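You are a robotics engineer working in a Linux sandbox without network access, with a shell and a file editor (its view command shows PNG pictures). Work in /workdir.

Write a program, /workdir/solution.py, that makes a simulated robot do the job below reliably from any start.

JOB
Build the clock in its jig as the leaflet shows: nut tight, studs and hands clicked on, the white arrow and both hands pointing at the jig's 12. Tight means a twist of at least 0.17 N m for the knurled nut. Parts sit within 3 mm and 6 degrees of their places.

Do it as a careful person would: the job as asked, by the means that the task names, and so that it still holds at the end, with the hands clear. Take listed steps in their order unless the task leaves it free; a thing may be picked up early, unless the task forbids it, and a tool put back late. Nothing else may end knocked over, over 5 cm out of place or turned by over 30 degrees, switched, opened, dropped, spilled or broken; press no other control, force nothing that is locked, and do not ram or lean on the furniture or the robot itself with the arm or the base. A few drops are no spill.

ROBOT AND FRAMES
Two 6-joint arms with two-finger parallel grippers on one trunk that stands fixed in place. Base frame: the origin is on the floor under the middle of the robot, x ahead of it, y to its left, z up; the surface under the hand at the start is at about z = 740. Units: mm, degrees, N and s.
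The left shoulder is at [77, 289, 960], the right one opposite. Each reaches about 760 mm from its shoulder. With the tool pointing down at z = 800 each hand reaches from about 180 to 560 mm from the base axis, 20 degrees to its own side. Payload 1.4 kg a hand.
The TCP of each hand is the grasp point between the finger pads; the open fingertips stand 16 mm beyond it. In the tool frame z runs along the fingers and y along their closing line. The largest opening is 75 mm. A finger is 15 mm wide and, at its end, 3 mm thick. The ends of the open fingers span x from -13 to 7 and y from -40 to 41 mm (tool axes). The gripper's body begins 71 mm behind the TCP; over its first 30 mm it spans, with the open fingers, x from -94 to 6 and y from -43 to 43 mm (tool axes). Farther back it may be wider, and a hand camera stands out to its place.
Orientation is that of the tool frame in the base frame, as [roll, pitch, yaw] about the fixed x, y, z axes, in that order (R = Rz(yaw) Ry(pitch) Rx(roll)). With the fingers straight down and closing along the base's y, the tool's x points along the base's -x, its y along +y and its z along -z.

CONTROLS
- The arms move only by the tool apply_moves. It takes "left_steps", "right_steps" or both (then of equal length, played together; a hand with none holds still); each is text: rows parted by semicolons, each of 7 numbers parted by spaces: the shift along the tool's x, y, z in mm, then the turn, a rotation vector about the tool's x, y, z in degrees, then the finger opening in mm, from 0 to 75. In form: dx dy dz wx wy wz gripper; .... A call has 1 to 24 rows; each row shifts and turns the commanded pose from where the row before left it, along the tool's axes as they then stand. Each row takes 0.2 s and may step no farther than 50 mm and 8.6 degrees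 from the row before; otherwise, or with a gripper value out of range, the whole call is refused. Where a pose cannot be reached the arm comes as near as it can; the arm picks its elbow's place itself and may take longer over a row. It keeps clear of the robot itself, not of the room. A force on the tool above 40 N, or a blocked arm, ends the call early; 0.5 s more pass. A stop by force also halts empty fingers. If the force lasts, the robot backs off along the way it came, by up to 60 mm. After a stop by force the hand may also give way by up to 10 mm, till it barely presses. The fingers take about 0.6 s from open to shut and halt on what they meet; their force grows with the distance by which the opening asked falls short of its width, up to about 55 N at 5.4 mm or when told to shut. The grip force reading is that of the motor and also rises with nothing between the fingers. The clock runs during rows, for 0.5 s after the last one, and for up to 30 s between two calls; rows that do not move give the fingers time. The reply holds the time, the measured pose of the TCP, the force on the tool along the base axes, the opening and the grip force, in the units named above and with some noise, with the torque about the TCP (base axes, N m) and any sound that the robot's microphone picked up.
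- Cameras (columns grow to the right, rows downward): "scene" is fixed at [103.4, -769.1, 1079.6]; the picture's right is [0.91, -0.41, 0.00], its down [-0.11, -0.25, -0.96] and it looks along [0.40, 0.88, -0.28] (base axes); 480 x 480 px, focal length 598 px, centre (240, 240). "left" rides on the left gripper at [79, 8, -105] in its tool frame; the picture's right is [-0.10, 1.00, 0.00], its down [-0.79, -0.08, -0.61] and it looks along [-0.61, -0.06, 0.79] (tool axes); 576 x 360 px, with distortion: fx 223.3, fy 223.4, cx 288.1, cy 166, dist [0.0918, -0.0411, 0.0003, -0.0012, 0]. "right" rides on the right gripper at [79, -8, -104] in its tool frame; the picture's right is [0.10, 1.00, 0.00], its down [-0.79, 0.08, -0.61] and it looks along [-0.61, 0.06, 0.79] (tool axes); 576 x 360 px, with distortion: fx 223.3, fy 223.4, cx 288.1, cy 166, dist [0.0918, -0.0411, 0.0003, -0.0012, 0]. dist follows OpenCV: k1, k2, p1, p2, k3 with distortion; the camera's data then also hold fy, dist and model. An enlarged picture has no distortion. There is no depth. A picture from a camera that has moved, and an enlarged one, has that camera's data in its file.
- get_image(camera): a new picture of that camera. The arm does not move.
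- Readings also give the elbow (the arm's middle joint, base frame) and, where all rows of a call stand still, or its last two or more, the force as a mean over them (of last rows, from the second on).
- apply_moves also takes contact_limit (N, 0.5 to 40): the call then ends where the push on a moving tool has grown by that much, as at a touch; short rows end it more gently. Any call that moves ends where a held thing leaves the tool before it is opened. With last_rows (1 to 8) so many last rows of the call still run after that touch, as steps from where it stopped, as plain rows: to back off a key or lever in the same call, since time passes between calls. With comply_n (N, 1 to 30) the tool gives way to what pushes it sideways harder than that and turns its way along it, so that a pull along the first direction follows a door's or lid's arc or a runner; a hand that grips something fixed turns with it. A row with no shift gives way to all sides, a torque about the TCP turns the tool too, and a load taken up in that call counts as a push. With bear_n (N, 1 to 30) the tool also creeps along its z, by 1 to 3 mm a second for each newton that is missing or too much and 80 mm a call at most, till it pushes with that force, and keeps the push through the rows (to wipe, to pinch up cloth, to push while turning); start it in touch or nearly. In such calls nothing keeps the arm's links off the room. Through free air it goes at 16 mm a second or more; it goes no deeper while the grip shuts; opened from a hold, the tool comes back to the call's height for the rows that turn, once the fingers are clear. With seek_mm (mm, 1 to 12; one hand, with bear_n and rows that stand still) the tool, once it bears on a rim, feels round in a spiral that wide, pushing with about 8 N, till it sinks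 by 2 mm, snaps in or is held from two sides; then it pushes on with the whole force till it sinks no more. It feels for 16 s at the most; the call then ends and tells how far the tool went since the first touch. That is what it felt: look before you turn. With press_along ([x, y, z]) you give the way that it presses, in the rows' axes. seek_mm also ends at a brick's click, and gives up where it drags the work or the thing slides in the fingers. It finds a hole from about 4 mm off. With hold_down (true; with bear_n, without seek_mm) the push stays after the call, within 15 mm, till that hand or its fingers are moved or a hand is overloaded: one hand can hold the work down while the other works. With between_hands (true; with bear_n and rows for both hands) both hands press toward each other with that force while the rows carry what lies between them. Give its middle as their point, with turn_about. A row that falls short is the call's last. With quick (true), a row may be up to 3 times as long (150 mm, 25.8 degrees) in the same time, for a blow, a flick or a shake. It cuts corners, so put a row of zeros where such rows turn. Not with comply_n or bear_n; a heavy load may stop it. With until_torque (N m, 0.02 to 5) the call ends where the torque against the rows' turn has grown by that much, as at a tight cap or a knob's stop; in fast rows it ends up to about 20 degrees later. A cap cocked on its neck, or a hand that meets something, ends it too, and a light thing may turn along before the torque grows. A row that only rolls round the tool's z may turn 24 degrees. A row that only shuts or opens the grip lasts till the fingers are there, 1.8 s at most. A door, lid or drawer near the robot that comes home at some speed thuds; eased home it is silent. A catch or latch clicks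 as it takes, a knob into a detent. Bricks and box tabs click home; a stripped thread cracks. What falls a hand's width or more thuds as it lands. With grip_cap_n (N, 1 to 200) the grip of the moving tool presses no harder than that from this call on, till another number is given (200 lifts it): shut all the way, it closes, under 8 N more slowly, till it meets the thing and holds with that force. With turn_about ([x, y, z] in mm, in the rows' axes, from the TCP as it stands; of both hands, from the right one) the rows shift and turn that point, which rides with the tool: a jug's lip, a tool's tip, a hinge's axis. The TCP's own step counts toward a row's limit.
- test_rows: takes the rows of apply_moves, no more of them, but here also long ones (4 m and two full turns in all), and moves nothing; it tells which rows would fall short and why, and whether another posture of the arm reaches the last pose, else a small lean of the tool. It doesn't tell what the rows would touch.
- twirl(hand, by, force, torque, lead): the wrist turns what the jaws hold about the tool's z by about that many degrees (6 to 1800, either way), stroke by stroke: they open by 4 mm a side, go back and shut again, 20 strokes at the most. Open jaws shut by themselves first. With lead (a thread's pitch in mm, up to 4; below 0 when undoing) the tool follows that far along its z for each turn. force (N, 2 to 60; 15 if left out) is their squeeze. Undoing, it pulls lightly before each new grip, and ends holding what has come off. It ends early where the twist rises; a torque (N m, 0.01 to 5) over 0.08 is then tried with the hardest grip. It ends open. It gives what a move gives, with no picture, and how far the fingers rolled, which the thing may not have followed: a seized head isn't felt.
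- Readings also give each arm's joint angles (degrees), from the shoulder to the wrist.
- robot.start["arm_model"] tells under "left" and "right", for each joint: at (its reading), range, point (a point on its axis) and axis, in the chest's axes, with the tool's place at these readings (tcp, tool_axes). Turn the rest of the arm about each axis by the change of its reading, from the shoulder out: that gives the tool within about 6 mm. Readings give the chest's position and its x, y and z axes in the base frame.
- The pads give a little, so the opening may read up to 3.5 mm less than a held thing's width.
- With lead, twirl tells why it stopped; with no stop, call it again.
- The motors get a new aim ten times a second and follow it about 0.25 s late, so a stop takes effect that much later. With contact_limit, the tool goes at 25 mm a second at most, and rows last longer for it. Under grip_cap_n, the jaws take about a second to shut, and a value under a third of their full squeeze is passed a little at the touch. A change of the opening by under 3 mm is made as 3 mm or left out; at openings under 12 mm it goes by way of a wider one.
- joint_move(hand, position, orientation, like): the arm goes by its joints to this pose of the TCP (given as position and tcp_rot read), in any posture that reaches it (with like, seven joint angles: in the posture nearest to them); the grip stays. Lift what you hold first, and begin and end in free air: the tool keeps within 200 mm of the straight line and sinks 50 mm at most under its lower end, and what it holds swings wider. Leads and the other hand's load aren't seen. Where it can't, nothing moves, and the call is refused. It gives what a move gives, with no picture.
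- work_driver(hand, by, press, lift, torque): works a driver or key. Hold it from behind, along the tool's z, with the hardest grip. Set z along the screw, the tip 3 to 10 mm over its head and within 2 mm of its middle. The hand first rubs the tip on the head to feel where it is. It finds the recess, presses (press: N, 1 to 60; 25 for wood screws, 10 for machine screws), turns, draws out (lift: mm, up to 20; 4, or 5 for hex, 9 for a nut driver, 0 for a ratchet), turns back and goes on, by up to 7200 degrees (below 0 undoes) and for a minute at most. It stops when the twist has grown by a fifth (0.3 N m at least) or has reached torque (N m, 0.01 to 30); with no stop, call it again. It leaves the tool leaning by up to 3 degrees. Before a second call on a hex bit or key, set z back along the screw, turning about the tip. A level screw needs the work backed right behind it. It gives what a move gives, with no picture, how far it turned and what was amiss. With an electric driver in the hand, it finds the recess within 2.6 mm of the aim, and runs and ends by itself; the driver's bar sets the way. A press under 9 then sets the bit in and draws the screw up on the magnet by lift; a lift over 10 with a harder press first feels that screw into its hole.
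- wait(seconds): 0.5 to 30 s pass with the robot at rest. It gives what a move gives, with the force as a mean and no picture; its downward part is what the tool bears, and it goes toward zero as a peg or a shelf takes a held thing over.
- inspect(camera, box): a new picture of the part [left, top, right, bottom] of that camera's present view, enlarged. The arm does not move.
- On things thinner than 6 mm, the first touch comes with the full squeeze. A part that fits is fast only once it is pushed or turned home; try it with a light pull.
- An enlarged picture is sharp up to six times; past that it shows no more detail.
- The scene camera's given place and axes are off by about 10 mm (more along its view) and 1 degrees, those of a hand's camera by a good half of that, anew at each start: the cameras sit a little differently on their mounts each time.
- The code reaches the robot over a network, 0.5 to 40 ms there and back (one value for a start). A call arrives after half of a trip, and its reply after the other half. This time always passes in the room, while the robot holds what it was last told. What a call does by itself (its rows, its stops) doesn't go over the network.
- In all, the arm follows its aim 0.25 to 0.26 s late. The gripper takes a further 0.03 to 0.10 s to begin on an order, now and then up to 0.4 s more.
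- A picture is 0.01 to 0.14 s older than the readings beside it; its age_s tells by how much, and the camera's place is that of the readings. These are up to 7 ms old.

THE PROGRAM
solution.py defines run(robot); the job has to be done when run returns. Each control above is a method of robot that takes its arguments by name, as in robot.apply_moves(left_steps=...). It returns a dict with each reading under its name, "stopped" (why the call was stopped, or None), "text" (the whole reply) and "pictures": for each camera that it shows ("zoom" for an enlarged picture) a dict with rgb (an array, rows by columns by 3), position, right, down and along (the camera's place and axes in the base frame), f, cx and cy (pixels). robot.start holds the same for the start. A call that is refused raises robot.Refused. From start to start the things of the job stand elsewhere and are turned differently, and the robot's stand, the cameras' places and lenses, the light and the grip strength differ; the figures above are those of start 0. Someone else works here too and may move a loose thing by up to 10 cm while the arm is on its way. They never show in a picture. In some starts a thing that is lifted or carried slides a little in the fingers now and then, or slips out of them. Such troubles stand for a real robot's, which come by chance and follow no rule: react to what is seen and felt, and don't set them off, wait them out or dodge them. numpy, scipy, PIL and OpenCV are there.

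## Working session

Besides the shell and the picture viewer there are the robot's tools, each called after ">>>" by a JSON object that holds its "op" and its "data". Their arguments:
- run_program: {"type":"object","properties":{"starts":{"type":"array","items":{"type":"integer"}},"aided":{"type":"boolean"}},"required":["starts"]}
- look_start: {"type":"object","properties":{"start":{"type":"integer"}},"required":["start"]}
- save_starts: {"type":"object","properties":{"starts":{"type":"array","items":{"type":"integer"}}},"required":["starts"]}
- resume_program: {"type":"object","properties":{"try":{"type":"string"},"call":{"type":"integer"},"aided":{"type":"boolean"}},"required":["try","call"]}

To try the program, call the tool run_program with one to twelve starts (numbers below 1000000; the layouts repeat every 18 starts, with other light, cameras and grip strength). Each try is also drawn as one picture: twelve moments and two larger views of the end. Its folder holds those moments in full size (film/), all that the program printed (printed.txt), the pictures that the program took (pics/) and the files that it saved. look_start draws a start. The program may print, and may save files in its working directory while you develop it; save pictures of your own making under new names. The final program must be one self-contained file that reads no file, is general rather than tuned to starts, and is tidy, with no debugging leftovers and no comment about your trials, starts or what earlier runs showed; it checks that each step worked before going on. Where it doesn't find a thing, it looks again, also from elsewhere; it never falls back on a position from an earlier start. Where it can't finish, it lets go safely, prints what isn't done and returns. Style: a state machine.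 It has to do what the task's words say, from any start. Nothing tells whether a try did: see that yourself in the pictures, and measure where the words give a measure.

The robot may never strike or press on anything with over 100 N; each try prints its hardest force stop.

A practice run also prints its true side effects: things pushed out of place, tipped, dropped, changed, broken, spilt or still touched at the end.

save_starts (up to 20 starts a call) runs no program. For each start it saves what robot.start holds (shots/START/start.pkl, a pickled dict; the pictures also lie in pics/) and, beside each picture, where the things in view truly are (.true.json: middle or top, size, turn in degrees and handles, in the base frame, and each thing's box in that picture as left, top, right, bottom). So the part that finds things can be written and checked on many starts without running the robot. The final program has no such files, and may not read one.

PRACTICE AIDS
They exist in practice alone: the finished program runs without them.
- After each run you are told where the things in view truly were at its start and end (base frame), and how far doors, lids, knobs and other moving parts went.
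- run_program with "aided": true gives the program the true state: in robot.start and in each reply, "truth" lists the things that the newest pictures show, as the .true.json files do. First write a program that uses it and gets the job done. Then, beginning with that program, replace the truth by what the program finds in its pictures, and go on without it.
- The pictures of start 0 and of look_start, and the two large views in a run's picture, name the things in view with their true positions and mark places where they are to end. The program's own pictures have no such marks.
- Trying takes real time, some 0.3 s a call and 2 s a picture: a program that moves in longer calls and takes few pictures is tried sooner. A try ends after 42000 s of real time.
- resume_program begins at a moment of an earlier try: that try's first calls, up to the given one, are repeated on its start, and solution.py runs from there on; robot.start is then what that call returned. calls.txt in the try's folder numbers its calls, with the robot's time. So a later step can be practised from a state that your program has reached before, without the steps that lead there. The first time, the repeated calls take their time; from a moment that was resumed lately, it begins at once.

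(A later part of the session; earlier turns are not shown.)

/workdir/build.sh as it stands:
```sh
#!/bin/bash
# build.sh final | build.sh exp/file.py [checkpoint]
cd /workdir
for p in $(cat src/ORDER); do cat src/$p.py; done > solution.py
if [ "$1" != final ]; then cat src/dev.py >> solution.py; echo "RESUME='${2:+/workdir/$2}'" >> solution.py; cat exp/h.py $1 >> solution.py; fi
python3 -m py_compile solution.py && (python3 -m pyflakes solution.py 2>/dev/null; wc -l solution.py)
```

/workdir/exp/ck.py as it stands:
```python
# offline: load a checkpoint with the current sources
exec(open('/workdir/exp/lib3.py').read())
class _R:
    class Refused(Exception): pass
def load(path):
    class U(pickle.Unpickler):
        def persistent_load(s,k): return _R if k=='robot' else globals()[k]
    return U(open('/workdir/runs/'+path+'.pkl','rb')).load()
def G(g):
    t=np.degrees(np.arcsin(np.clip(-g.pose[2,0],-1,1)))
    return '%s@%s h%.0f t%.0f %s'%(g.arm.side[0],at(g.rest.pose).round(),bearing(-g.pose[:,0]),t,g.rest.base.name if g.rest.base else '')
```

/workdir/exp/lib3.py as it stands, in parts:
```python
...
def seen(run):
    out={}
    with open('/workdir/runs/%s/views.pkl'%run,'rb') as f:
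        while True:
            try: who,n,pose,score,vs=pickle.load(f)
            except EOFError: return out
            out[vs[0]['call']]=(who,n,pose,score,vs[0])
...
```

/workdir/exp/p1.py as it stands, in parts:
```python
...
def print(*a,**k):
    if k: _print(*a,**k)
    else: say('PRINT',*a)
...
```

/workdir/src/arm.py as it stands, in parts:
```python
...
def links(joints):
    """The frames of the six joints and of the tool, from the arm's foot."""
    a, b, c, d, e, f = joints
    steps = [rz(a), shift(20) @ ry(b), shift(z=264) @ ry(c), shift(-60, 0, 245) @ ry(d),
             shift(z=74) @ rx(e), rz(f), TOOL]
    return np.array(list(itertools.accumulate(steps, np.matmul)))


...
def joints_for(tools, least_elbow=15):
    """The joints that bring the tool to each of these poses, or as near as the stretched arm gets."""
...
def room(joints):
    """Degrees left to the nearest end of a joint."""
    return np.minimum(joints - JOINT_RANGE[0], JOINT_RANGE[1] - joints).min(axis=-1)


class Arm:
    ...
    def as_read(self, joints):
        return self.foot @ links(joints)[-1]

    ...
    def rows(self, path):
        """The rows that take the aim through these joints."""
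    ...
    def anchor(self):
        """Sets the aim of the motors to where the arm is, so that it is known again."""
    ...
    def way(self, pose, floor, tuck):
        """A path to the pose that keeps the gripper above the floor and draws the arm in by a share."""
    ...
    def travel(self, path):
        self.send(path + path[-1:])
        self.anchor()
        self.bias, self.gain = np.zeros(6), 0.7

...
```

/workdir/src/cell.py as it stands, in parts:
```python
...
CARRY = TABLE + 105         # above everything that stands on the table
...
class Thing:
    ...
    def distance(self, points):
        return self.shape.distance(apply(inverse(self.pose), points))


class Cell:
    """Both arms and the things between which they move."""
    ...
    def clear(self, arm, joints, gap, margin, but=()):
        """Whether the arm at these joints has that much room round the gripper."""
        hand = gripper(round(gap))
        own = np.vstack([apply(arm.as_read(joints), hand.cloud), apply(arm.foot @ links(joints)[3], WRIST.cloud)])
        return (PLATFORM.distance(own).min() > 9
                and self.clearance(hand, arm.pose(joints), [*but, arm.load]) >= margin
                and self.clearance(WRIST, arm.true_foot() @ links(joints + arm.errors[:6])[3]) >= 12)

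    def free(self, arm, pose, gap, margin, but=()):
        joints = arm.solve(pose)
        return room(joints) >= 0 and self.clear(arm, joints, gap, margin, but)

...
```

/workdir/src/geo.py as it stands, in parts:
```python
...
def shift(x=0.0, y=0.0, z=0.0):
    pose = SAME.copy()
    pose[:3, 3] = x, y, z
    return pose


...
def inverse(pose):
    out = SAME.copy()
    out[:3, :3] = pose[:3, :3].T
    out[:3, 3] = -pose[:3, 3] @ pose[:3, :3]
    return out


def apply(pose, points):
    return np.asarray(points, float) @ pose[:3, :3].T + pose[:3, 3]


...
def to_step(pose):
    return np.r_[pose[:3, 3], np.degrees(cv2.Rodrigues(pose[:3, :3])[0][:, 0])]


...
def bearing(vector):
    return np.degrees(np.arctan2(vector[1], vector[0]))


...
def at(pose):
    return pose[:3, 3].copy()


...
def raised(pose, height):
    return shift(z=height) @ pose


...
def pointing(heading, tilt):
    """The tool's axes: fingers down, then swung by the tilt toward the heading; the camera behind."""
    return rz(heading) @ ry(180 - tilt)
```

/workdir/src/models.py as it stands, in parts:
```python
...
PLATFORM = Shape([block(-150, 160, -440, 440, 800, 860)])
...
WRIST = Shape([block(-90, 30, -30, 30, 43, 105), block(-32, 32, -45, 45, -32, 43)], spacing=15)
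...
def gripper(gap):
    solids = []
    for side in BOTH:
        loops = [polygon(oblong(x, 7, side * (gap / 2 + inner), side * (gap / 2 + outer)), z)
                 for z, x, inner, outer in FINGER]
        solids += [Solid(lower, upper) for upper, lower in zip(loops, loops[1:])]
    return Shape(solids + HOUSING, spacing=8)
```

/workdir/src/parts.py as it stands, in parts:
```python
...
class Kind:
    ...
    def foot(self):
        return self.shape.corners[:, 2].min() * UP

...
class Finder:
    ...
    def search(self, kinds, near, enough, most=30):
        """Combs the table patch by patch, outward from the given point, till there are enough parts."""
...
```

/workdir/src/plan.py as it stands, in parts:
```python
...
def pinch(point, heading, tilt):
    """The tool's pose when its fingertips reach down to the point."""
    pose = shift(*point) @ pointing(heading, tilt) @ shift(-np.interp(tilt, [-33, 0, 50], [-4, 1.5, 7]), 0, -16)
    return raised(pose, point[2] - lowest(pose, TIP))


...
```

```bash
cd /workdir && python3 exp/t1.py 055 "g['t']>-28 and g['felt'] and not (g['run']=='8' and g['call']>2100)" | tail -n +6 | awk '{$3="";$4="";$6="";print}' | sed 's/  */ /g' | cut -c1-100 | paste -d';' - - -
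```

```text
0 742 t25 1 |1.3/4.7 0.0/0.7;0 778 t20 1 |1.8/4.7 0.4/1.1;0 952 t15 1 |1.4/3.2 2.3/-0.2
0 988 t15 1 |0.9/4.1 1.2/-0.2;0 1022 t20 1 |1.4/4.2 2.4/-0.4;0 1058 t25 1 |2.1/4.2 1.2/0.2
0 1229 t15 1 |1.6/4.6 0.4/0.5;0 1297 t20 1 |1.8/4.0 1.9/3.6 |0.9/4.2 1.3/3.9 |1.2/4.0 1.5/-0.6;1 656 t10 1 |0.8/5.5 2.0/1.5
1 691 t10 1 |0.3/4.1 0.2/0.8;1 724 t10 1 |0.1/0.7;1 794 t10 1 |1.9/3.9 4.7/3.9 |1.2/3.9 3.2/3.5 |1.4/3.7 4.5/3.9 |1.3/3.7 4.0/3.6 |1.7/3.8 1.4/-0.1
1 885 t10 1 |1.9/4.1 1.3/-0.1;1 919 t10 1 |0.9/4.3 1.2/0.5;1 952 t10 1 |2.0/4.0 1.5/4.1 |1.4/3.8 1.0/-0.1
1 999 t10 1 |1.3/3.7 1.0/0.4;1 1033 t10 1 |1.1/3.8 1.0/-0.1;1 1252 t10 1 |0.9/0.2
1 1335 t10 1 |1.1/4.1 0.6/-0.1;2 795 t30 1 |1.7/4.6 1.7/4.9 |1.4/2.6;2 838 t10 1 |1.5/4.1 1.2/0.1
2 872 t30 1 |1.6/4.5 1.6/0.0;2 905 t60 1 |1.7/0.8;2 940 t10 0 |1.2/5.2 0.4/-0.9
2 972 t10 1 |1.8/4.1 2.9/3.6 |1.2/3.4 1.2/-0.9;2 1018 t25 1 |0.3/0.6;2 1049 t35 1 |1.2/4.7 0.8/0.5
2 1217 t35 1 |2.8/4.8 1.0/1.3;2 1359 t55 1 |3.4/4.0 1.5/-1.8;2 1451 t40 1 |0.7/4.7 3.2/5.2 |3.4/5.4 1.7/-0.4
2 1513 t55 1 |1.7/5.3 1.5/-1.8;3 673 t25 1 |1.1/1.4;3 703 t25 1 |0.2/1.9
3 736 t10 1 |1.4/4.6 2.7/4.6 |0.4/0.9;3 777 t30 1 |1.7/3.8 1.5/0.4;3 812 t15 1 |0.2/3.5 1.3/0.8
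3 849 t20 1 |0.8/4.3 0.3/0.2;3 882 t20 1 |2.8/4.5 2.5/4.4 |0.9/1.0;3 1008 t10 1 |0.9/0.4
3 1483 t20 1 |1.0/1.1;3 1747 t25 0 |3.8/3.5 2.9/3.6 |1.2/3.2;4 708 t10 1 |0.8/4.2 1.7/-0.3
4 740 t10 1 |0.3/0.2;4 769 t10 1 |1.6/4.7 2.9/5.1 |0.4/2.9;4 811 t10 1 |0.4/0.3
4 843 t10 1 |0.5/4.0 1.0/3.7 |0.8/0.2;4 886 t15 1 |1.1/-1.0;4 913 t20 1 |1.6/4.6 0.2/0.7
4 1104 t10 1 |0.1/3.9 1.2/-0.5;4 1484 t10 0 |1.1/3.2 1.5/3.3 |0.2/2.6;4 1642 t10 1 |0.8/3.4 1.1/-0.2
4 1871 t10 1 |1.3/4.1 0.3/0.5;5 792 t25 1 |1.6/5.1 2.3/5.2 |0.1/2.9;5 836 t25 1 |1.0/4.4 0.2/4.0 |0.7/4.5 1.1/0.3
5 881 t25 1 |0.4/4.3 0.5/1.1;5 1002 t40 1 |3.3/3.8 1.8/0.7;5 1037 t30 1 |1.8/4.5 2.1/4.5 |0.6/3.8 3.2/-0.6 |1.5/3.8 1.8/0.0
5 1093 t20 1 |0.9/4.0 1.8/0.4;5 1130 t10 0 |1.5/4.4 0.4/-0.8;5 1161 t10 1 |0.8/1.4
5 1225 t10 1 |1.6/4.5 2.7/4.5 |2.4/3.9 1.0/0.8;5 1305 t20 1 |0.8/4.7 0.6/0.3;5 1373 t35 1 |0.9/4.8 0.4/2.7
5 1905 t35 1 |0.9/4.0 0.2/0.7;6 688 t10 1 |1.5/4.6 0.3/0.6;6 721 t15 1 |1.8/5.0 0.3/1.0
6 754 t15 1 |1.0/3.8 0.9/0.2;6 788 t30 1 |2.0/5.0 0.9/0.6;6 821 t10 1 |0.4/3.6 1.1/-0.2
6 853 t10 1 |1.1/3.6 1.2/0.8;6 889 t25 1 |1.3/3.4 1.0/-0.1;6 925 t20 1 |2.1/4.5 2.6/4.5 |0.8/4.0 0.4/1.0
6 971 t20 1 |0.7/4.0 0.7/0.3;6 1058 t25 1 |1.1/1.0;6 1257 t25 1 |0.7/4.6 1.2/1.8
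7 941 t20 1 |0.0/0.6;7 972 t20 1 |1.1/4.5 0.6/0.5;7 1005 t20 1 |1.4/4.7 0.1/0.7
7 2101 t30 1 |0.8/4.7 1.7/4.5 |1.1/4.4 1.0/0.7;7 2145 t25 1 |0.2/3.7 1.9/-0.6;7 2180 t10 1 |0.2/3.4 1.1/-0.4
7 2212 t30 1 |0.4/4.2 0.8/1.9;7 2301 t10 1 |0.4/0.2;7 2371 t10 1 |1.0/4.1 0.7/0.2
7 2461 t25 1 |1.3/4.0 1.1/1.0;7 2543 t25 1 |0.5/4.6 0.2/0.7;8 850 t0 1 |1.4/1.4
8 910 t10 1 |1.4/4.1 0.6/0.0;8 943 t10 1 |1.5/4.1 0.9/0.0;8 1043 t10 1 |0.9/4.6 0.4/0.7
8 1077 t10 1 |1.2/3.6 1.8/-0.8;8 1110 t10 1 |0.8/3.6 1.7/0.1;8 1143 t10 1 |1.0/1.7
8 1174 t10 1 |1.1/3.5 1.8/1.6;8 1207 t10 1 |0.9/4.5 1.4/0.3;8 1968 t10 0 |3.5/1.0 7.0/1.7 |4.0/0.9 6.9/1.5 |3.7/1.0 5.8/1.3 |3.8/0.8 5.0/1.2 |3.7/0.8 5.0/0.8 |4
8 2088 t10 0 |1.5/0.7;;
```

```bash
cd /workdir && grep -h -B3 "meet the robot" runs/055_*/log.txt | sed 's/  */ /g' | cut -c1-330 | head -60; sed -n '666p' runs/055_start3/calls.txt | cut -c1-600
```

```text
 665 1038 recognise quarter stud True 0.87/0.82/1.00 [ 263.8 -257.7 745.1] y-0 l0.1
 665 1038 plan quarter stud [ 263.8 -257.7 745.1] y-0 l0 r@[ 264. -258. 745.] h70 t25 > r@[502. 39. 788.] h35 t25 face
 665 1038 LEG quarter stud l0 r@[ 264. -258. 745.] h70 t25 > r@[502. 39. 788.] h35 t25 face
 666 1041 >> apply_moves right hand out of reach, approached as far as the arm can: row 3 (row 3: the arm would meet the robot's body; short by 2.0 mm and 3.0 degrees)
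--
 842 1035 recognise quarter stud True 0.74/0.66/1.00 [222.6 -89. 745.2] y-61 l0.0
 842 1035 plan quarter stud [222.6 -89. 745.2] y-61 l0 l@[223. -89. 745.] h-81 t10 > l@[515. 247. 788.] h-5 t10 face
 842 1035 LEG quarter stud l0 l@[223. -89. 745.] h-81 t10 > l@[515. 247. 788.] h-5 t10 face
 843 1039 >> apply_moves left hand out of reach, approached as far as the arm can: row 12 (row 12: the arm would meet the robot's body; short by 15.0 mm and 0.0 degrees)
--
 979 1233 recognise quarter stud True 0.79/0.74/1.00 [224.6 152.3 750. ] y180 l179.9
 979 1233 plan quarter stud [224.6 152.3 750. ] y-0 l180 r@[225. 152. 750.] h90 t45 > r@[485. -45. 757.] h-60 t-30 > l@[485. -45. 757.] h-60 t50 > l@[425. 172. 788.] h-104 t-40 face
 979 1233 LEG quarter stud l180 r@[225. 152. 750.] h90 t45 > r@[485. -45. 757.] h-60 t-30 
 980 1238 >> apply_moves right hand out of reach, approached as far as the arm can: row 15 (row 15: the arm would meet the robot's body; short by 35.0 mm and 0.0 degrees)
--
1265 1696 recognise hour stud True 0.66/0.55/1.00 [211.8 42.5 746. ] y-26 l90.0
1265 1696 plan hour stud [211.8 42.5 746. ] y158 l90 l@[212. 42. 746.] h68 t-20 > l@[485. 30. 755.] h60 t-15 > l@[485. 30. 755.] h-30 t50 > l@[362. 304. 788.] h85 t-40 face
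1265 1696 LEG hour stud l90 l@[212. 42. 746.] h68 t-20 > l@[485. 30. 755.] h60 t-15 
1266 1703 >> apply_moves left hand out of reach, approached as far as the arm can: row 21 (row 21: the arm would meet the robot's body; short by 22.0 mm and 0.0 degrees)
--
1296 1761 recognise hour stud True 0.66/0.55/1.00 [212.2 42.2 745. ] y-25 l90.0
1296 1761 plan hour stud [212.2 42.2 745. ] y158 l90 l@[212. 42. 745.] h-62 t-10 > l@[410. 15. 755.] h-40 t0 > l@[410. 15. 755.] h-0 t50 > l@[362. 304. 788.] h85 t-40 face
1296 1761 LEG hour stud l90 l@[212. 42. 745.] h-62 t-10 > l@[410. 15. 755.] h-40 t0 
1297 1767 >> apply_moves left hand out of reach, approached as far as the arm can: row 9 (row 9: the arm would meet the robot's body; short by 6.0 mm and 0.0 degrees)
--
1306 1784 recognise hour stud True 0.62/0.50/1.00 [213. 40.6 745. ] y-23 l90.1
1306 1784 plan hour stud [213. 40.6 745. ] y158 l90 r@[213. 41. 745.] h68 t-15 > r@[410. 15. 755.] h90 t-5 > l@[410. 15. 755.] h-0 t50 > l@[362. 304. 788.] h85 t-40 face
1306 1784 LEG hour stud l90 r@[213. 41. 745.] h68 t-15 > r@[410. 15. 755.] h90 t-5 
1307 1790 >> apply_moves right hand out of reach, approached as far as the arm can: row 14 (row 14: the arm would meet the robot's body; short by 4.0 mm and 2.0 degrees)
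666 1041.4 s apply_moves
```

```bash
cd /workdir && cat exp/lib3.py | head -30; cat > exp/u1.py <<'E'
exec(open('/workdir/exp/ck.py').read())
import glob
cases=[('3',665,'right',(263.8,-257.7,748),70,25,3),('8',842,'left',(222.6,-89,748),-81,10,12),('8',979,'right',(224.6,152.3,746),90,45,15),('8',1265,'left',(208,44,745),68,-20,21),('8',1296,'left',(208,44,745),-62,-10,9),('8',1306,'right',(208,44,745),68,-15,14)]
S={r:seen('055_start'+r) for r in '38'}
for r,call,side,p,h,t,row in cases:
    cks=sorted(int(f.split('_')[-1][:-4]) for f in glob.glob('/workdir/runs/055_start%s/ck_*.pkl'%r))
    job=load('055_start%s/ck_%d'%(r,max(c for c in cks if c<call))); cell=job.cell; arm=getattr(cell,side)
    v=S[r][call][3]; v=v[0] if isinstance(v,list) else v
    arm.aim=arm.joints=v['joints']; arm.gap=75
    pose=raised(pinch(p,h,t),35)
    for tuck in (0,.3,.6,1):
        path=arm.way(pose,CARRY,tuck)
        ok=all(cell.clear(arm,j,arm.gap,8) for j in path[1:-2])
        if ok: break
    print(call,side,v['side'],'tuck',tuck,ok,len(path),'rows',len(arm.rows(path)),'bad row',row)
    n=0; aim=arm.aim
    for i,j in enumerate(path):
        n=len(arm.rows(path[:i+1]))
        if abs(n-row)<=3 or i==len(path)-1:
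            own=apply(arm.as_read(j),gripper(30).cloud); w=apply(arm.foot@links(j)[3],WRIST.cloud)
            print('  ',n,j.round(),'tcp',at(arm.as_read(j)).round(),'hand %.0f wrist %.0f'%(PLATFORM.distance(own).min(),PLATFORM.distance(w).min()),'J4',at(arm.foot@links(j)[3]).round(),'elbow',at(arm.foot@links(j)[2]).round(),'minx',own[own[:,0].argmin()].round(),w[w[:,0].argmin()].round())
E
python3 exp/u1.py
```

```text
import os,sys,pickle,glob,time
os.environ['OPENBLAS_NUM_THREADS']='1'
exec(''.join(open('/workdir/src/%s.py'%p).read() for p in open('/workdir/src/ORDER').read().split()))
np.set_printoptions(precision=2,suppress=True,linewidth=200)
class FakeArm:
    def __init__(s,d): s.d=d; s.joints=d['joints']; s.side=d['side']; s.gap=d['gap']
    def camera(s): return s.d['eye']
    def pose(s): return s.d['tool']
def unpack(d):
    rgb=cv2.imdecode(d['rgb'],1); v=View(FakeArm(d),dict(rgb=rgb,f=d['focal'],cx=d['centre'][0]+.5,cy=d['centre'][1]+.5)); v.clear=cv2.imdecode(d['clear'],0); v.rgb=rgb; v.call=d['call']; return v
def seen(run):
    out={}
    with open('/workdir/runs/%s/views.pkl'%run,'rb') as f:
        while True:
            try: who,n,pose,score,vs=pickle.load(f)
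            except EOFError: return out
            out[vs[0]['call']]=(who,n,pose,score,vs[0])
def draw(v,items,text=''):
    im=v.rgb[:,:,::-1].copy()
    for (sh,T),col in zip(items,itertools.cycle([(255,0,255),(0,0,255),(0,255,0)])):
        im[v.index(v.project(v.outline(sh,T)[0]))]=col
    cv2.putText(im,'%d %s'%(v.call,text),(4,350),0,.55,(0,0,255),1); return im
def crop(v,sh,T,text='',half=70,k=3):
    c=v.project(apply(T,sh.middle)); half=int(sh.radius*1.3*v.scale(at(T))); k=150/half
    M=np.array([[k,0,150-k*c[0]],[0,k,150-k*c[1]]]); im=cv2.warpAffine(v.rgb[:,:,::-1].copy(),M,(300,300),flags=cv2.INTER_CUBIC)
    for p in v.project(v.outline(sh,T)[0])@M[:,:2].T+M[:,2]: cv2.circle(im,tuple(int(x) for x in p.round()),1,(255,0,255),-1)
    cv2.putText(im,'%d %s'%(v.call,text),(4,292),0,.45,(0,0,255),1); return im
def sheet(ims,cols=5):
    ims=ims+[ims[0]*0]*(-len(ims)%cols); cv2.imwrite('/workdir/view/a.png',np.vstack([np.hstack(ims[i:i+cols]) for i in range(0,len(ims),cols)]))
def P(p): return '%s y%.0f l%.1f'%(at(p).round(1),yaw_of(p),lean_of(p))Traceback (most recent call last):
  File "/workdir/exp/u1.py", line 9, in <module>
    arm.aim=arm.joints=v['joints']; arm.gap=75
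                       ~^^^^^^^^^^
IndexError: invalid index to scalar variable.
```

```bash
cd /workdir && sed -i 's/S\[r\]\[call\]\[3\]/S[r][call][4]/' exp/u1.py && python3 exp/u1.py | sed -e 's/  */ /g' -e 's/\. / /g' -e 's/\.\]/]/g'
```

```text
665 right right tuck 0 True 15 rows 17 bad row 3
 1 [ 16 -15 142 46 5 30] tcp [ 223 -245 871] hand 45 wrist 147 J4 [ 235 -249 1115] elbow [ 13 -314 1215] minx [ 94 -236 986] [ 189 -216 1143]
 2 [ 15 -14 143 44 3 23] tcp [ 224 -247 865] hand 46 wrist 141 J4 [ 238 -252 1109] elbow [ 17 -312 1216] minx [ 95 -255 982] [ 192 -218 1137]
 3 [ 14 -13 143 43 1 16] tcp [ 224 -249 862] hand 50 wrist 138 J4 [ 240 -255 1106] elbow [ 20 -310 1217] minx [ 99 -273 980] [ 194 -220 1134]
 4 [ 13 -13 143 43 -1 9] tcp [ 226 -251 863] hand 50 wrist 139 J4 [ 241 -258 1106] elbow [ 20 -309 1217] minx [ 100 -240 982] [ 197 -222 1134]
 5 [ 12 -13 143 43 -4 1] tcp [ 227 -253 864] hand 48 wrist 139 J4 [ 243 -262 1107] elbow [ 21 -308 1217] minx [ 101 -259 982] [ 199 -225 1135]
 6 [ 11 -13 143 43 -6 -6] tcp [ 229 -256 864] hand 49 wrist 140 J4 [ 244 -265 1108] elbow [ 21 -307 1217] minx [ 103 -278 982] [ 201 -227 1135]
 17 [ 2 -2 152 21 -22 -64] tcp [ 261 -264 797] hand 23 wrist 72 J4 [ 246 -292 1040] elbow [ 73 -299 1224] minx [ 183 -399 874] [ 207 -249 1067]
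842 left left tuck 0 True 8 rows 9 bad row 12
 9 [-68 42 87 41 4 14] tcp [222 -92 803] hand 16 wrist 79 J4 [ 223 -93 1047] elbow [ 136 118 1155] minx [176 -79 873] [ 167 -76 1073]
979 right right tuck 0 True 14 rows 15 bad row 15
 12 [ 67 27 106 7 -14 -21] tcp [227 154 865] hand 29 wrist 114 J4 [ 202 30 1074] elbow [ 115 -173 1196] minx [174 174 979] [ 143 6 1077]
 13 [ 66 25 110 1 -16 -22] tcp [226 154 865] hand 27 wrist 109 J4 [ 199 19 1066] elbow [ 113 -178 1198] minx [172 168 979] [ 140 -4 1067]
 15 [ 67 34 114 -12 -16 -22] tcp [226 155 800] hand 16 wrist 45 J4 [ 199 20 1001] elbow [ 127 -145 1178] minx [172 168 914] [ 139 -4 1003]
1265 left left tuck 0.3 True 19 rows 22 bad row 21
 18 [ -42 8 130 38 18 -103] tcp [215 36 862] hand 31 wrist 112 J4 [ 257 123 1079] elbow [ 102 262 1221] minx [155 -14 990] [ 201 112 1109]
 19 [ -41 4 136 34 20 -109] tcp [208 45 861] hand 24 wrist 106 J4 [ 243 142 1074] elbow [ 89 275 1223] minx [159 -8 992] [ 187 131 1103]
 22 [ -41 16 142 16 20 -110] tcp [206 45 796] hand 12 wrist 48 J4 [ 242 142 1009] elbow [ 130 239 1214] minx [159 -8 927] [ 186 131 1038]
1296 left left tuck 0 True 7 rows 8 bad row 9
 6 [-60 30 96 64 1 3] tcp [208 42 863] hand 25 wrist 111 J4 [ 253 -34 1091] elbow [ 136 167 1188] minx [146 111 981] [ 194 -23 1055]
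 8 [-60 37 102 52 1 3] tcp [207 41 798] hand 12 wrist 62 J4 [ 252 -35 1026] elbow [ 149 144 1171] minx [146 110 916] [193 -23 990]
1306 right right tuck 1 False 11 rows 18 bad row 14
 11 [68 27 82 72 0 -5] tcp [193 18 932] hand 55 wrist 204 J4 [ 206 64 1171] elbow [ 112 -169 1195] minx [ 136 -78 1065] [ 152 50 1129]
 13 [68 41 73 73 1 -5] tcp [203 39 878] hand 21 wrist 135 J4 [ 225 110 1111] elbow [ 132 -119 1158] minx [150 -46 989] [ 169 93 1072]
 16 [68 54 57 84 1 -6] tcp [210 49 864] hand 26 wrist 100 J4 [ 242 149 1085] elbow [ 148 -83 1115] minx [163 -21 987] [ 184 127 1051]
 18 [68 58 63 73 1 -5] tcp [210 50 799] hand 10 wrist 52 J4 [ 241 150 1020] elbow [ 152 -73 1098] minx [162 -20 922] [184 127 986]
```

```bash
cd /workdir && cat > exp/u2.py <<'E'
def run(robot):
    cell=Cell(robot); arm=cell.left; out=[]
    rng=np.random.default_rng(0)
    arm.anchor(); arm.opening=30
    arm.travel(arm.way(shift(380,100,900)@pointing(0,0),CARRY,0))
    here=arm.as_read(arm.aim)
    def test(poses,gap):
        rows=[];a=here
        for p in poses:
            rows.append(' '.join('%.3f'%v for v in (*to_step(inverse(a)@p),gap))); a=p
        return robot.test_rows(left_steps='; '.join(rows))['text']
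    n=0
    while n<260:
        y=rng.uniform(-100,420); z=rng.choice([750,775,800,830,865,900]); h=rng.uniform(-140,110); t=rng.uniform(-40,55); gap=rng.choice([12,30,75])
        ps=[shift(x,y,z)@pointing(h,t) for x in range(380,100,-5)]
        js=[joints_for(inverse(arm.foot)@p) for p in ps]
        ok=[i for i,j in enumerate(js) if room(j)>0]
        if len(ok)<12 or PLATFORM.distance(apply(ps[ok[0]],gripper(75).cloud)).min()<50: continue
        n+=1
        txt=test([ps[ok[0]],ps[ok[-1]]],gap)
        out.append((ps[ok[0]],ps[ok[-1]],gap,txt))
        if n<4: print(txt)
    pickle.dump(out,open('probe.pkl','wb'))
E
./build.sh exp/u2.py
```

```text
2208 solution.py
```

>>> {"op": "run_program", "data": {"starts": [8]}}

```text
start 8: the program ran to its end; ended at 6 s after 263 calls; force stops 0; side effects: none; picture: runs/056_start8/film.png
truly, at the start (base frame, mm): clock jig middle [432.0, 262.0, 764.0], turned -8.0 degrees; clock movement middle [488.0, 43.0, 777.0], turned -161.0 degrees; rubber gasket middle [360.0, -147.0, 759.0], turned -91.0 degrees; poured clock face middle [429.0, 561.0, 782.0], turned -71.0 degrees; brass washer middle [295.0, -145.0, 758.0], turned -91.0 degrees; knurled nut middle [512.0, -50.0, 754.0], turned -91.0 degrees; quarter stud middle [255.0, 89.0, 748.0], turned -144.0 degrees; hour stud middle [325.0, -2.0, 759.0], turned -91.0 degrees; hour stud middle [368.0, -47.0, 759.0], turned -91.0 degrees; quarter stud middle [222.0, -91.0, 748.0], turned 146.0 degrees; hour stud middle [429.0, 94.0, 748.0], turned 95.0 degrees; hour stud middle [209.0, 41.0, 746.0], turned 78.0 degrees; quarter stud middle [324.0, -46.0, 759.0], turned -91.0 degrees; hour stud middle [383.0, -119.0, 755.0], turned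 -178.0 degrees; hour stud middle [325.0, 42.0, 759.0], turned -91.0 degrees; quarter stud middle [412.0, -31.0, 757.0], turned -42.0 degrees
truly, at the end (base frame, mm): clock jig middle [432.0, 262.0, 764.0], turned -8.0 degrees; clock movement middle [488.0, 43.0, 777.0], turned -161.0 degrees; rubber gasket middle [360.0, -147.0, 759.0], turned -91.0 degrees; poured clock face middle [429.0, 561.0, 782.0], turned -71.0 degrees; brass washer middle [295.0, -145.0, 758.0], turned -91.0 degrees; knurled nut middle [512.0, -50.0, 754.0], turned -91.0 degrees; quarter stud middle [255.0, 89.0, 748.0], turned -144.0 degrees; hour stud middle [325.0, -2.0, 759.0], turned -91.0 degrees; hour stud middle [368.0, -47.0, 759.0], turned -91.0 degrees; quarter stud middle [222.0, -91.0, 748.0], turned 146.0 degrees; hour stud middle [429.0, 94.0, 748.0], turned 95.0 degrees; hour stud middle [209.0, 41.0, 746.0], turned 78.0 degrees; quarter stud middle [324.0, -46.0, 759.0], turned -91.0 degrees; hour stud middle [383.0, -119.0, 755.0], turned -178.0 degrees; hour stud middle [325.0, 42.0, 759.0], turned -91.0 degrees; quarter stud middle [412.0, -31.0, 757.0], turned -42.0 degrees
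left hand would fall short: row 2 (row 2: the arm would meet the robot's body; short by 169.0 mm and 0.0 degrees; no clear posture reaches the last pose from here)
left hand would fall short: row 2 (row 2: the arm would meet the robot's body; short by 56.0 mm and 0.0 degrees; no clear posture reaches the last pose from here)
left hand would fall short: row 2 (row 2: the arm would meet the robot's body; short by 83.0 mm and 0.0 degrees; no clear posture reaches the last pose from here)
```

```bash
cd /workdir && cat > exp/u3.py <<'E'
exec(open('/workdir/exp/lib3.py').read())
import re
D=pickle.load(open('/workdir/runs/056_start8/probe.pkl','rb')); R=[]; free=[]
for a,b,gap,txt in D:
    m=re.search(r"row 2: the arm would meet the robot's body; short by ([\d.]+) mm and ([\d.]+)",txt)
    if 'row 1' in txt: continue
    if m: R.append((shift(float(m[1]))@b,gap,float(m[2])))
    elif 'fall short' not in txt: free.append((b,gap))
if __name__=='__main__':
  print(len(D),len(R),len(free))
  rows=[]
  for p,gap,dg in R:
    j=joints_for(inverse(shift(60,300,960))@p); own=apply(p,gripper(gap).cloud); d=PLATFORM.distance(own); w=apply(shift(60,300,960)@links(j)[3],WRIST.cloud)
    rows.append((p[2,3],d.min(),'%.0f,%.0f h%.0f t%.0f g%d d%.0f %s'%(p[0,3],p[1,3],bearing(-p[:,0]),np.degrees(np.arcsin(-p[2,0])),gap,d.min(),','.join('%.0f'%v for v in gripper(gap).cloud[d.argmin()]))))
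  for z in sorted(set(r[0] for r in rows)):
    print('z',z,' | '.join(r[2] for r in sorted([r for r in rows if r[0]==z],key=lambda r:-r[1])[:14]))
E
python3 exp/u3.py
```

```text
260 216 42
z 750.0 225,187 h-123 t33 g12 d8 -94,-43,-71 | 188,356 h-56 t-26 g12 d7 6,-43,-71 | 280,111 h-30 t44 g75 d5 72,-26,-132 | 317,196 h-7 t37 g75 d3 91,-26,-132 | 229,280 h105 t-0 g30 d2 -95,45,-71 | 221,-59 h-99 t-4 g30 d1 -95,-45,-71 | 225,257 h-111 t24 g30 d1 -95,-42,-46 | 193,416 h-47 t-8 g12 d0 72,-26,-98 | 206,310 h-84 t13 g30 d-1 7,-45,-71 | 270,49 h-136 t-28 g75 d-2 -82,-43,-101 | 238,328 h69 t32 g75 d-4 110,26,-132 | 204,289 h-73 t-5 g12 d-5 91,-26,-98 | 190,305 h18 t-6 g75 d-5 72,-26,-98 | 288,410 h9 t11 g75 d-6 110,26,-128
z 775.0 184,226 h52 t-28 g12 d7 6,43,-71 | 196,150 h-73 t-36 g12 d6 6,-43,-71 | 211,262 h-96 t24 g12 d6 -56,-43,-71 | 172,197 h9 t-8 g12 d5 7,18,-22 | 162,84 h10 t-37 g30 d5 7,27,-22 | 175,327 h-21 t-16 g30 d5 7,-27,-22 | 191,295 h-45 t-9 g12 d4 6,-43,-71 | 213,310 h-92 t-29 g30 d4 -83,-45,-71 | 193,383 h70 t-34 g12 d4 6,43,-71 | 207,18 h-95 t33 g12 d4 -48,-43,-71 | 205,193 h85 t-32 g30 d3 7,45,-71 | 204,269 h82 t-15 g12 d3 6,43,-71 | 165,283 h7 t-28 g75 d3 7,49,-22 | 178,-57 h-10 t1 g30 d3 7,-45,-71
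z 800.0 203,367 h11 t9 g75 d13 7,68,-71 | 204,-61 h-67 t-2 g12 d9 7,-36,-67 | 178,-54 h21 t-14 g12 d7 7,11,5 | 196,250 h38 t4 g12 d6 7,36,-67 | 180,41 h22 t-21 g30 d5 7,20,5 | 177,68 h-5 t-33 g30 d5 7,-19,10 | 178,9 h-16 t-22 g30 d5 7,-20,5 | 204,-94 h-94 t52 g30 d2 -20,-45,-71 | 187,-32 h-45 t-17 g30 d2 7,-42,-46 | 174,365 h-7 t-4 g75 d2 7,-43,1 | 206,125 h-91 t34 g30 d2 -5,-45,-71 | 205,-92 h-92 t33 g30 d2 3,-45,-71 | 239,117 h-106 t-29 g30 d1 -94,-43,-101 | 195,202 h25 t10 g30 d1 7,44,-58
z 830.0 185,346 h42 t-23 g12 d10 7,9,16 | 193,268 h-104 t31 g12 d8 3,-33,-46 | 181,229 h17 t-16 g12 d8 7,9,16 | 231,361 h-3 t27 g75 d7 110,-26,-98 | 195,166 h-99 t44 g12 d7 -5,-33,-46 | 179,-62 h5 t-22 g12 d6 7,9,16 | 199,141 h-83 t26 g12 d6 7,-30,-42 | 189,73 h41 t5 g12 d5 7,25,-36 | 183,184 h11 t-38 g30 d4 7,18,16 | 185,356 h-45 t-16 g30 d4 7,-31,-32 | 178,297 h-2 t-23 g75 d4 7,-40,16 | 195,248 h-106 t23 g30 d3 -38,-25,-18 | 188,175 h56 t-12 g30 d3 7,30,-29 | 227,332 h-102 t-21 g12 d2 -94,-43,-71
z 865.0 258,278 h-17 t34 g12 d24 110,-26,-98 | 187,316 h59 t-19 g12 d13 7,9,16 | 186,391 h76 t-34 g12 d13 7,12,1 | 186,299 h74 t-40 g12 d12 -44,33,-46 | 184,303 h-66 t17 g12 d10 7,-13,-7 | 184,-87 h-80 t30 g12 d9 7,-13,-7 | 184,66 h28 t-21 g12 d9 7,9,16 | 184,347 h-20 t-28 g12 d8 7,-9,16 | 181,59 h23 t-15 g12 d8 7,9,16 | 178,26 h25 t-1 g12 d7 7,12,1 | 180,292 h7 t-28 g30 d4 7,18,16 | 187,325 h100 t-5 g30 d4 -16,20,2 | 172,-35 h7 t13 g12 d4 7,12,1 | 176,64 h-16 t5 g30 d4 7,-21,1
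z 900.0 261,263 h-4 t22 g75 d77 7,-62,-42 | 258,356 h37 t35 g12 d57 110,-26,-98 | 265,246 h4 t36 g12 d56 110,-26,-98 | 210,345 h2 t8 g30 d42 7,21,1 | 217,144 h-43 t32 g30 d39 7,-21,1 | 183,200 h101 t-33 g30 d24 -4,15,16 | 154,195 h-28 t-1 g75 d24 -4,-40,16 | 168,289 h-34 t-2 g12 d24 -4,-9,16 | 152,256 h32 t-3 g30 d24 -4,-18,16 | 125,231 h-0 t-3 g75 d24 -4,-40,16 | 112,217 h-112 t-25 g12 d24 -4,-9,16 | 140,356 h57 t-22 g30 d24 -4,-18,16 | 158,290 h32 t-6 g12 d24 -4,-9,16 | 149,341 h82 t-8 g12 d24 -4,-9,16
```

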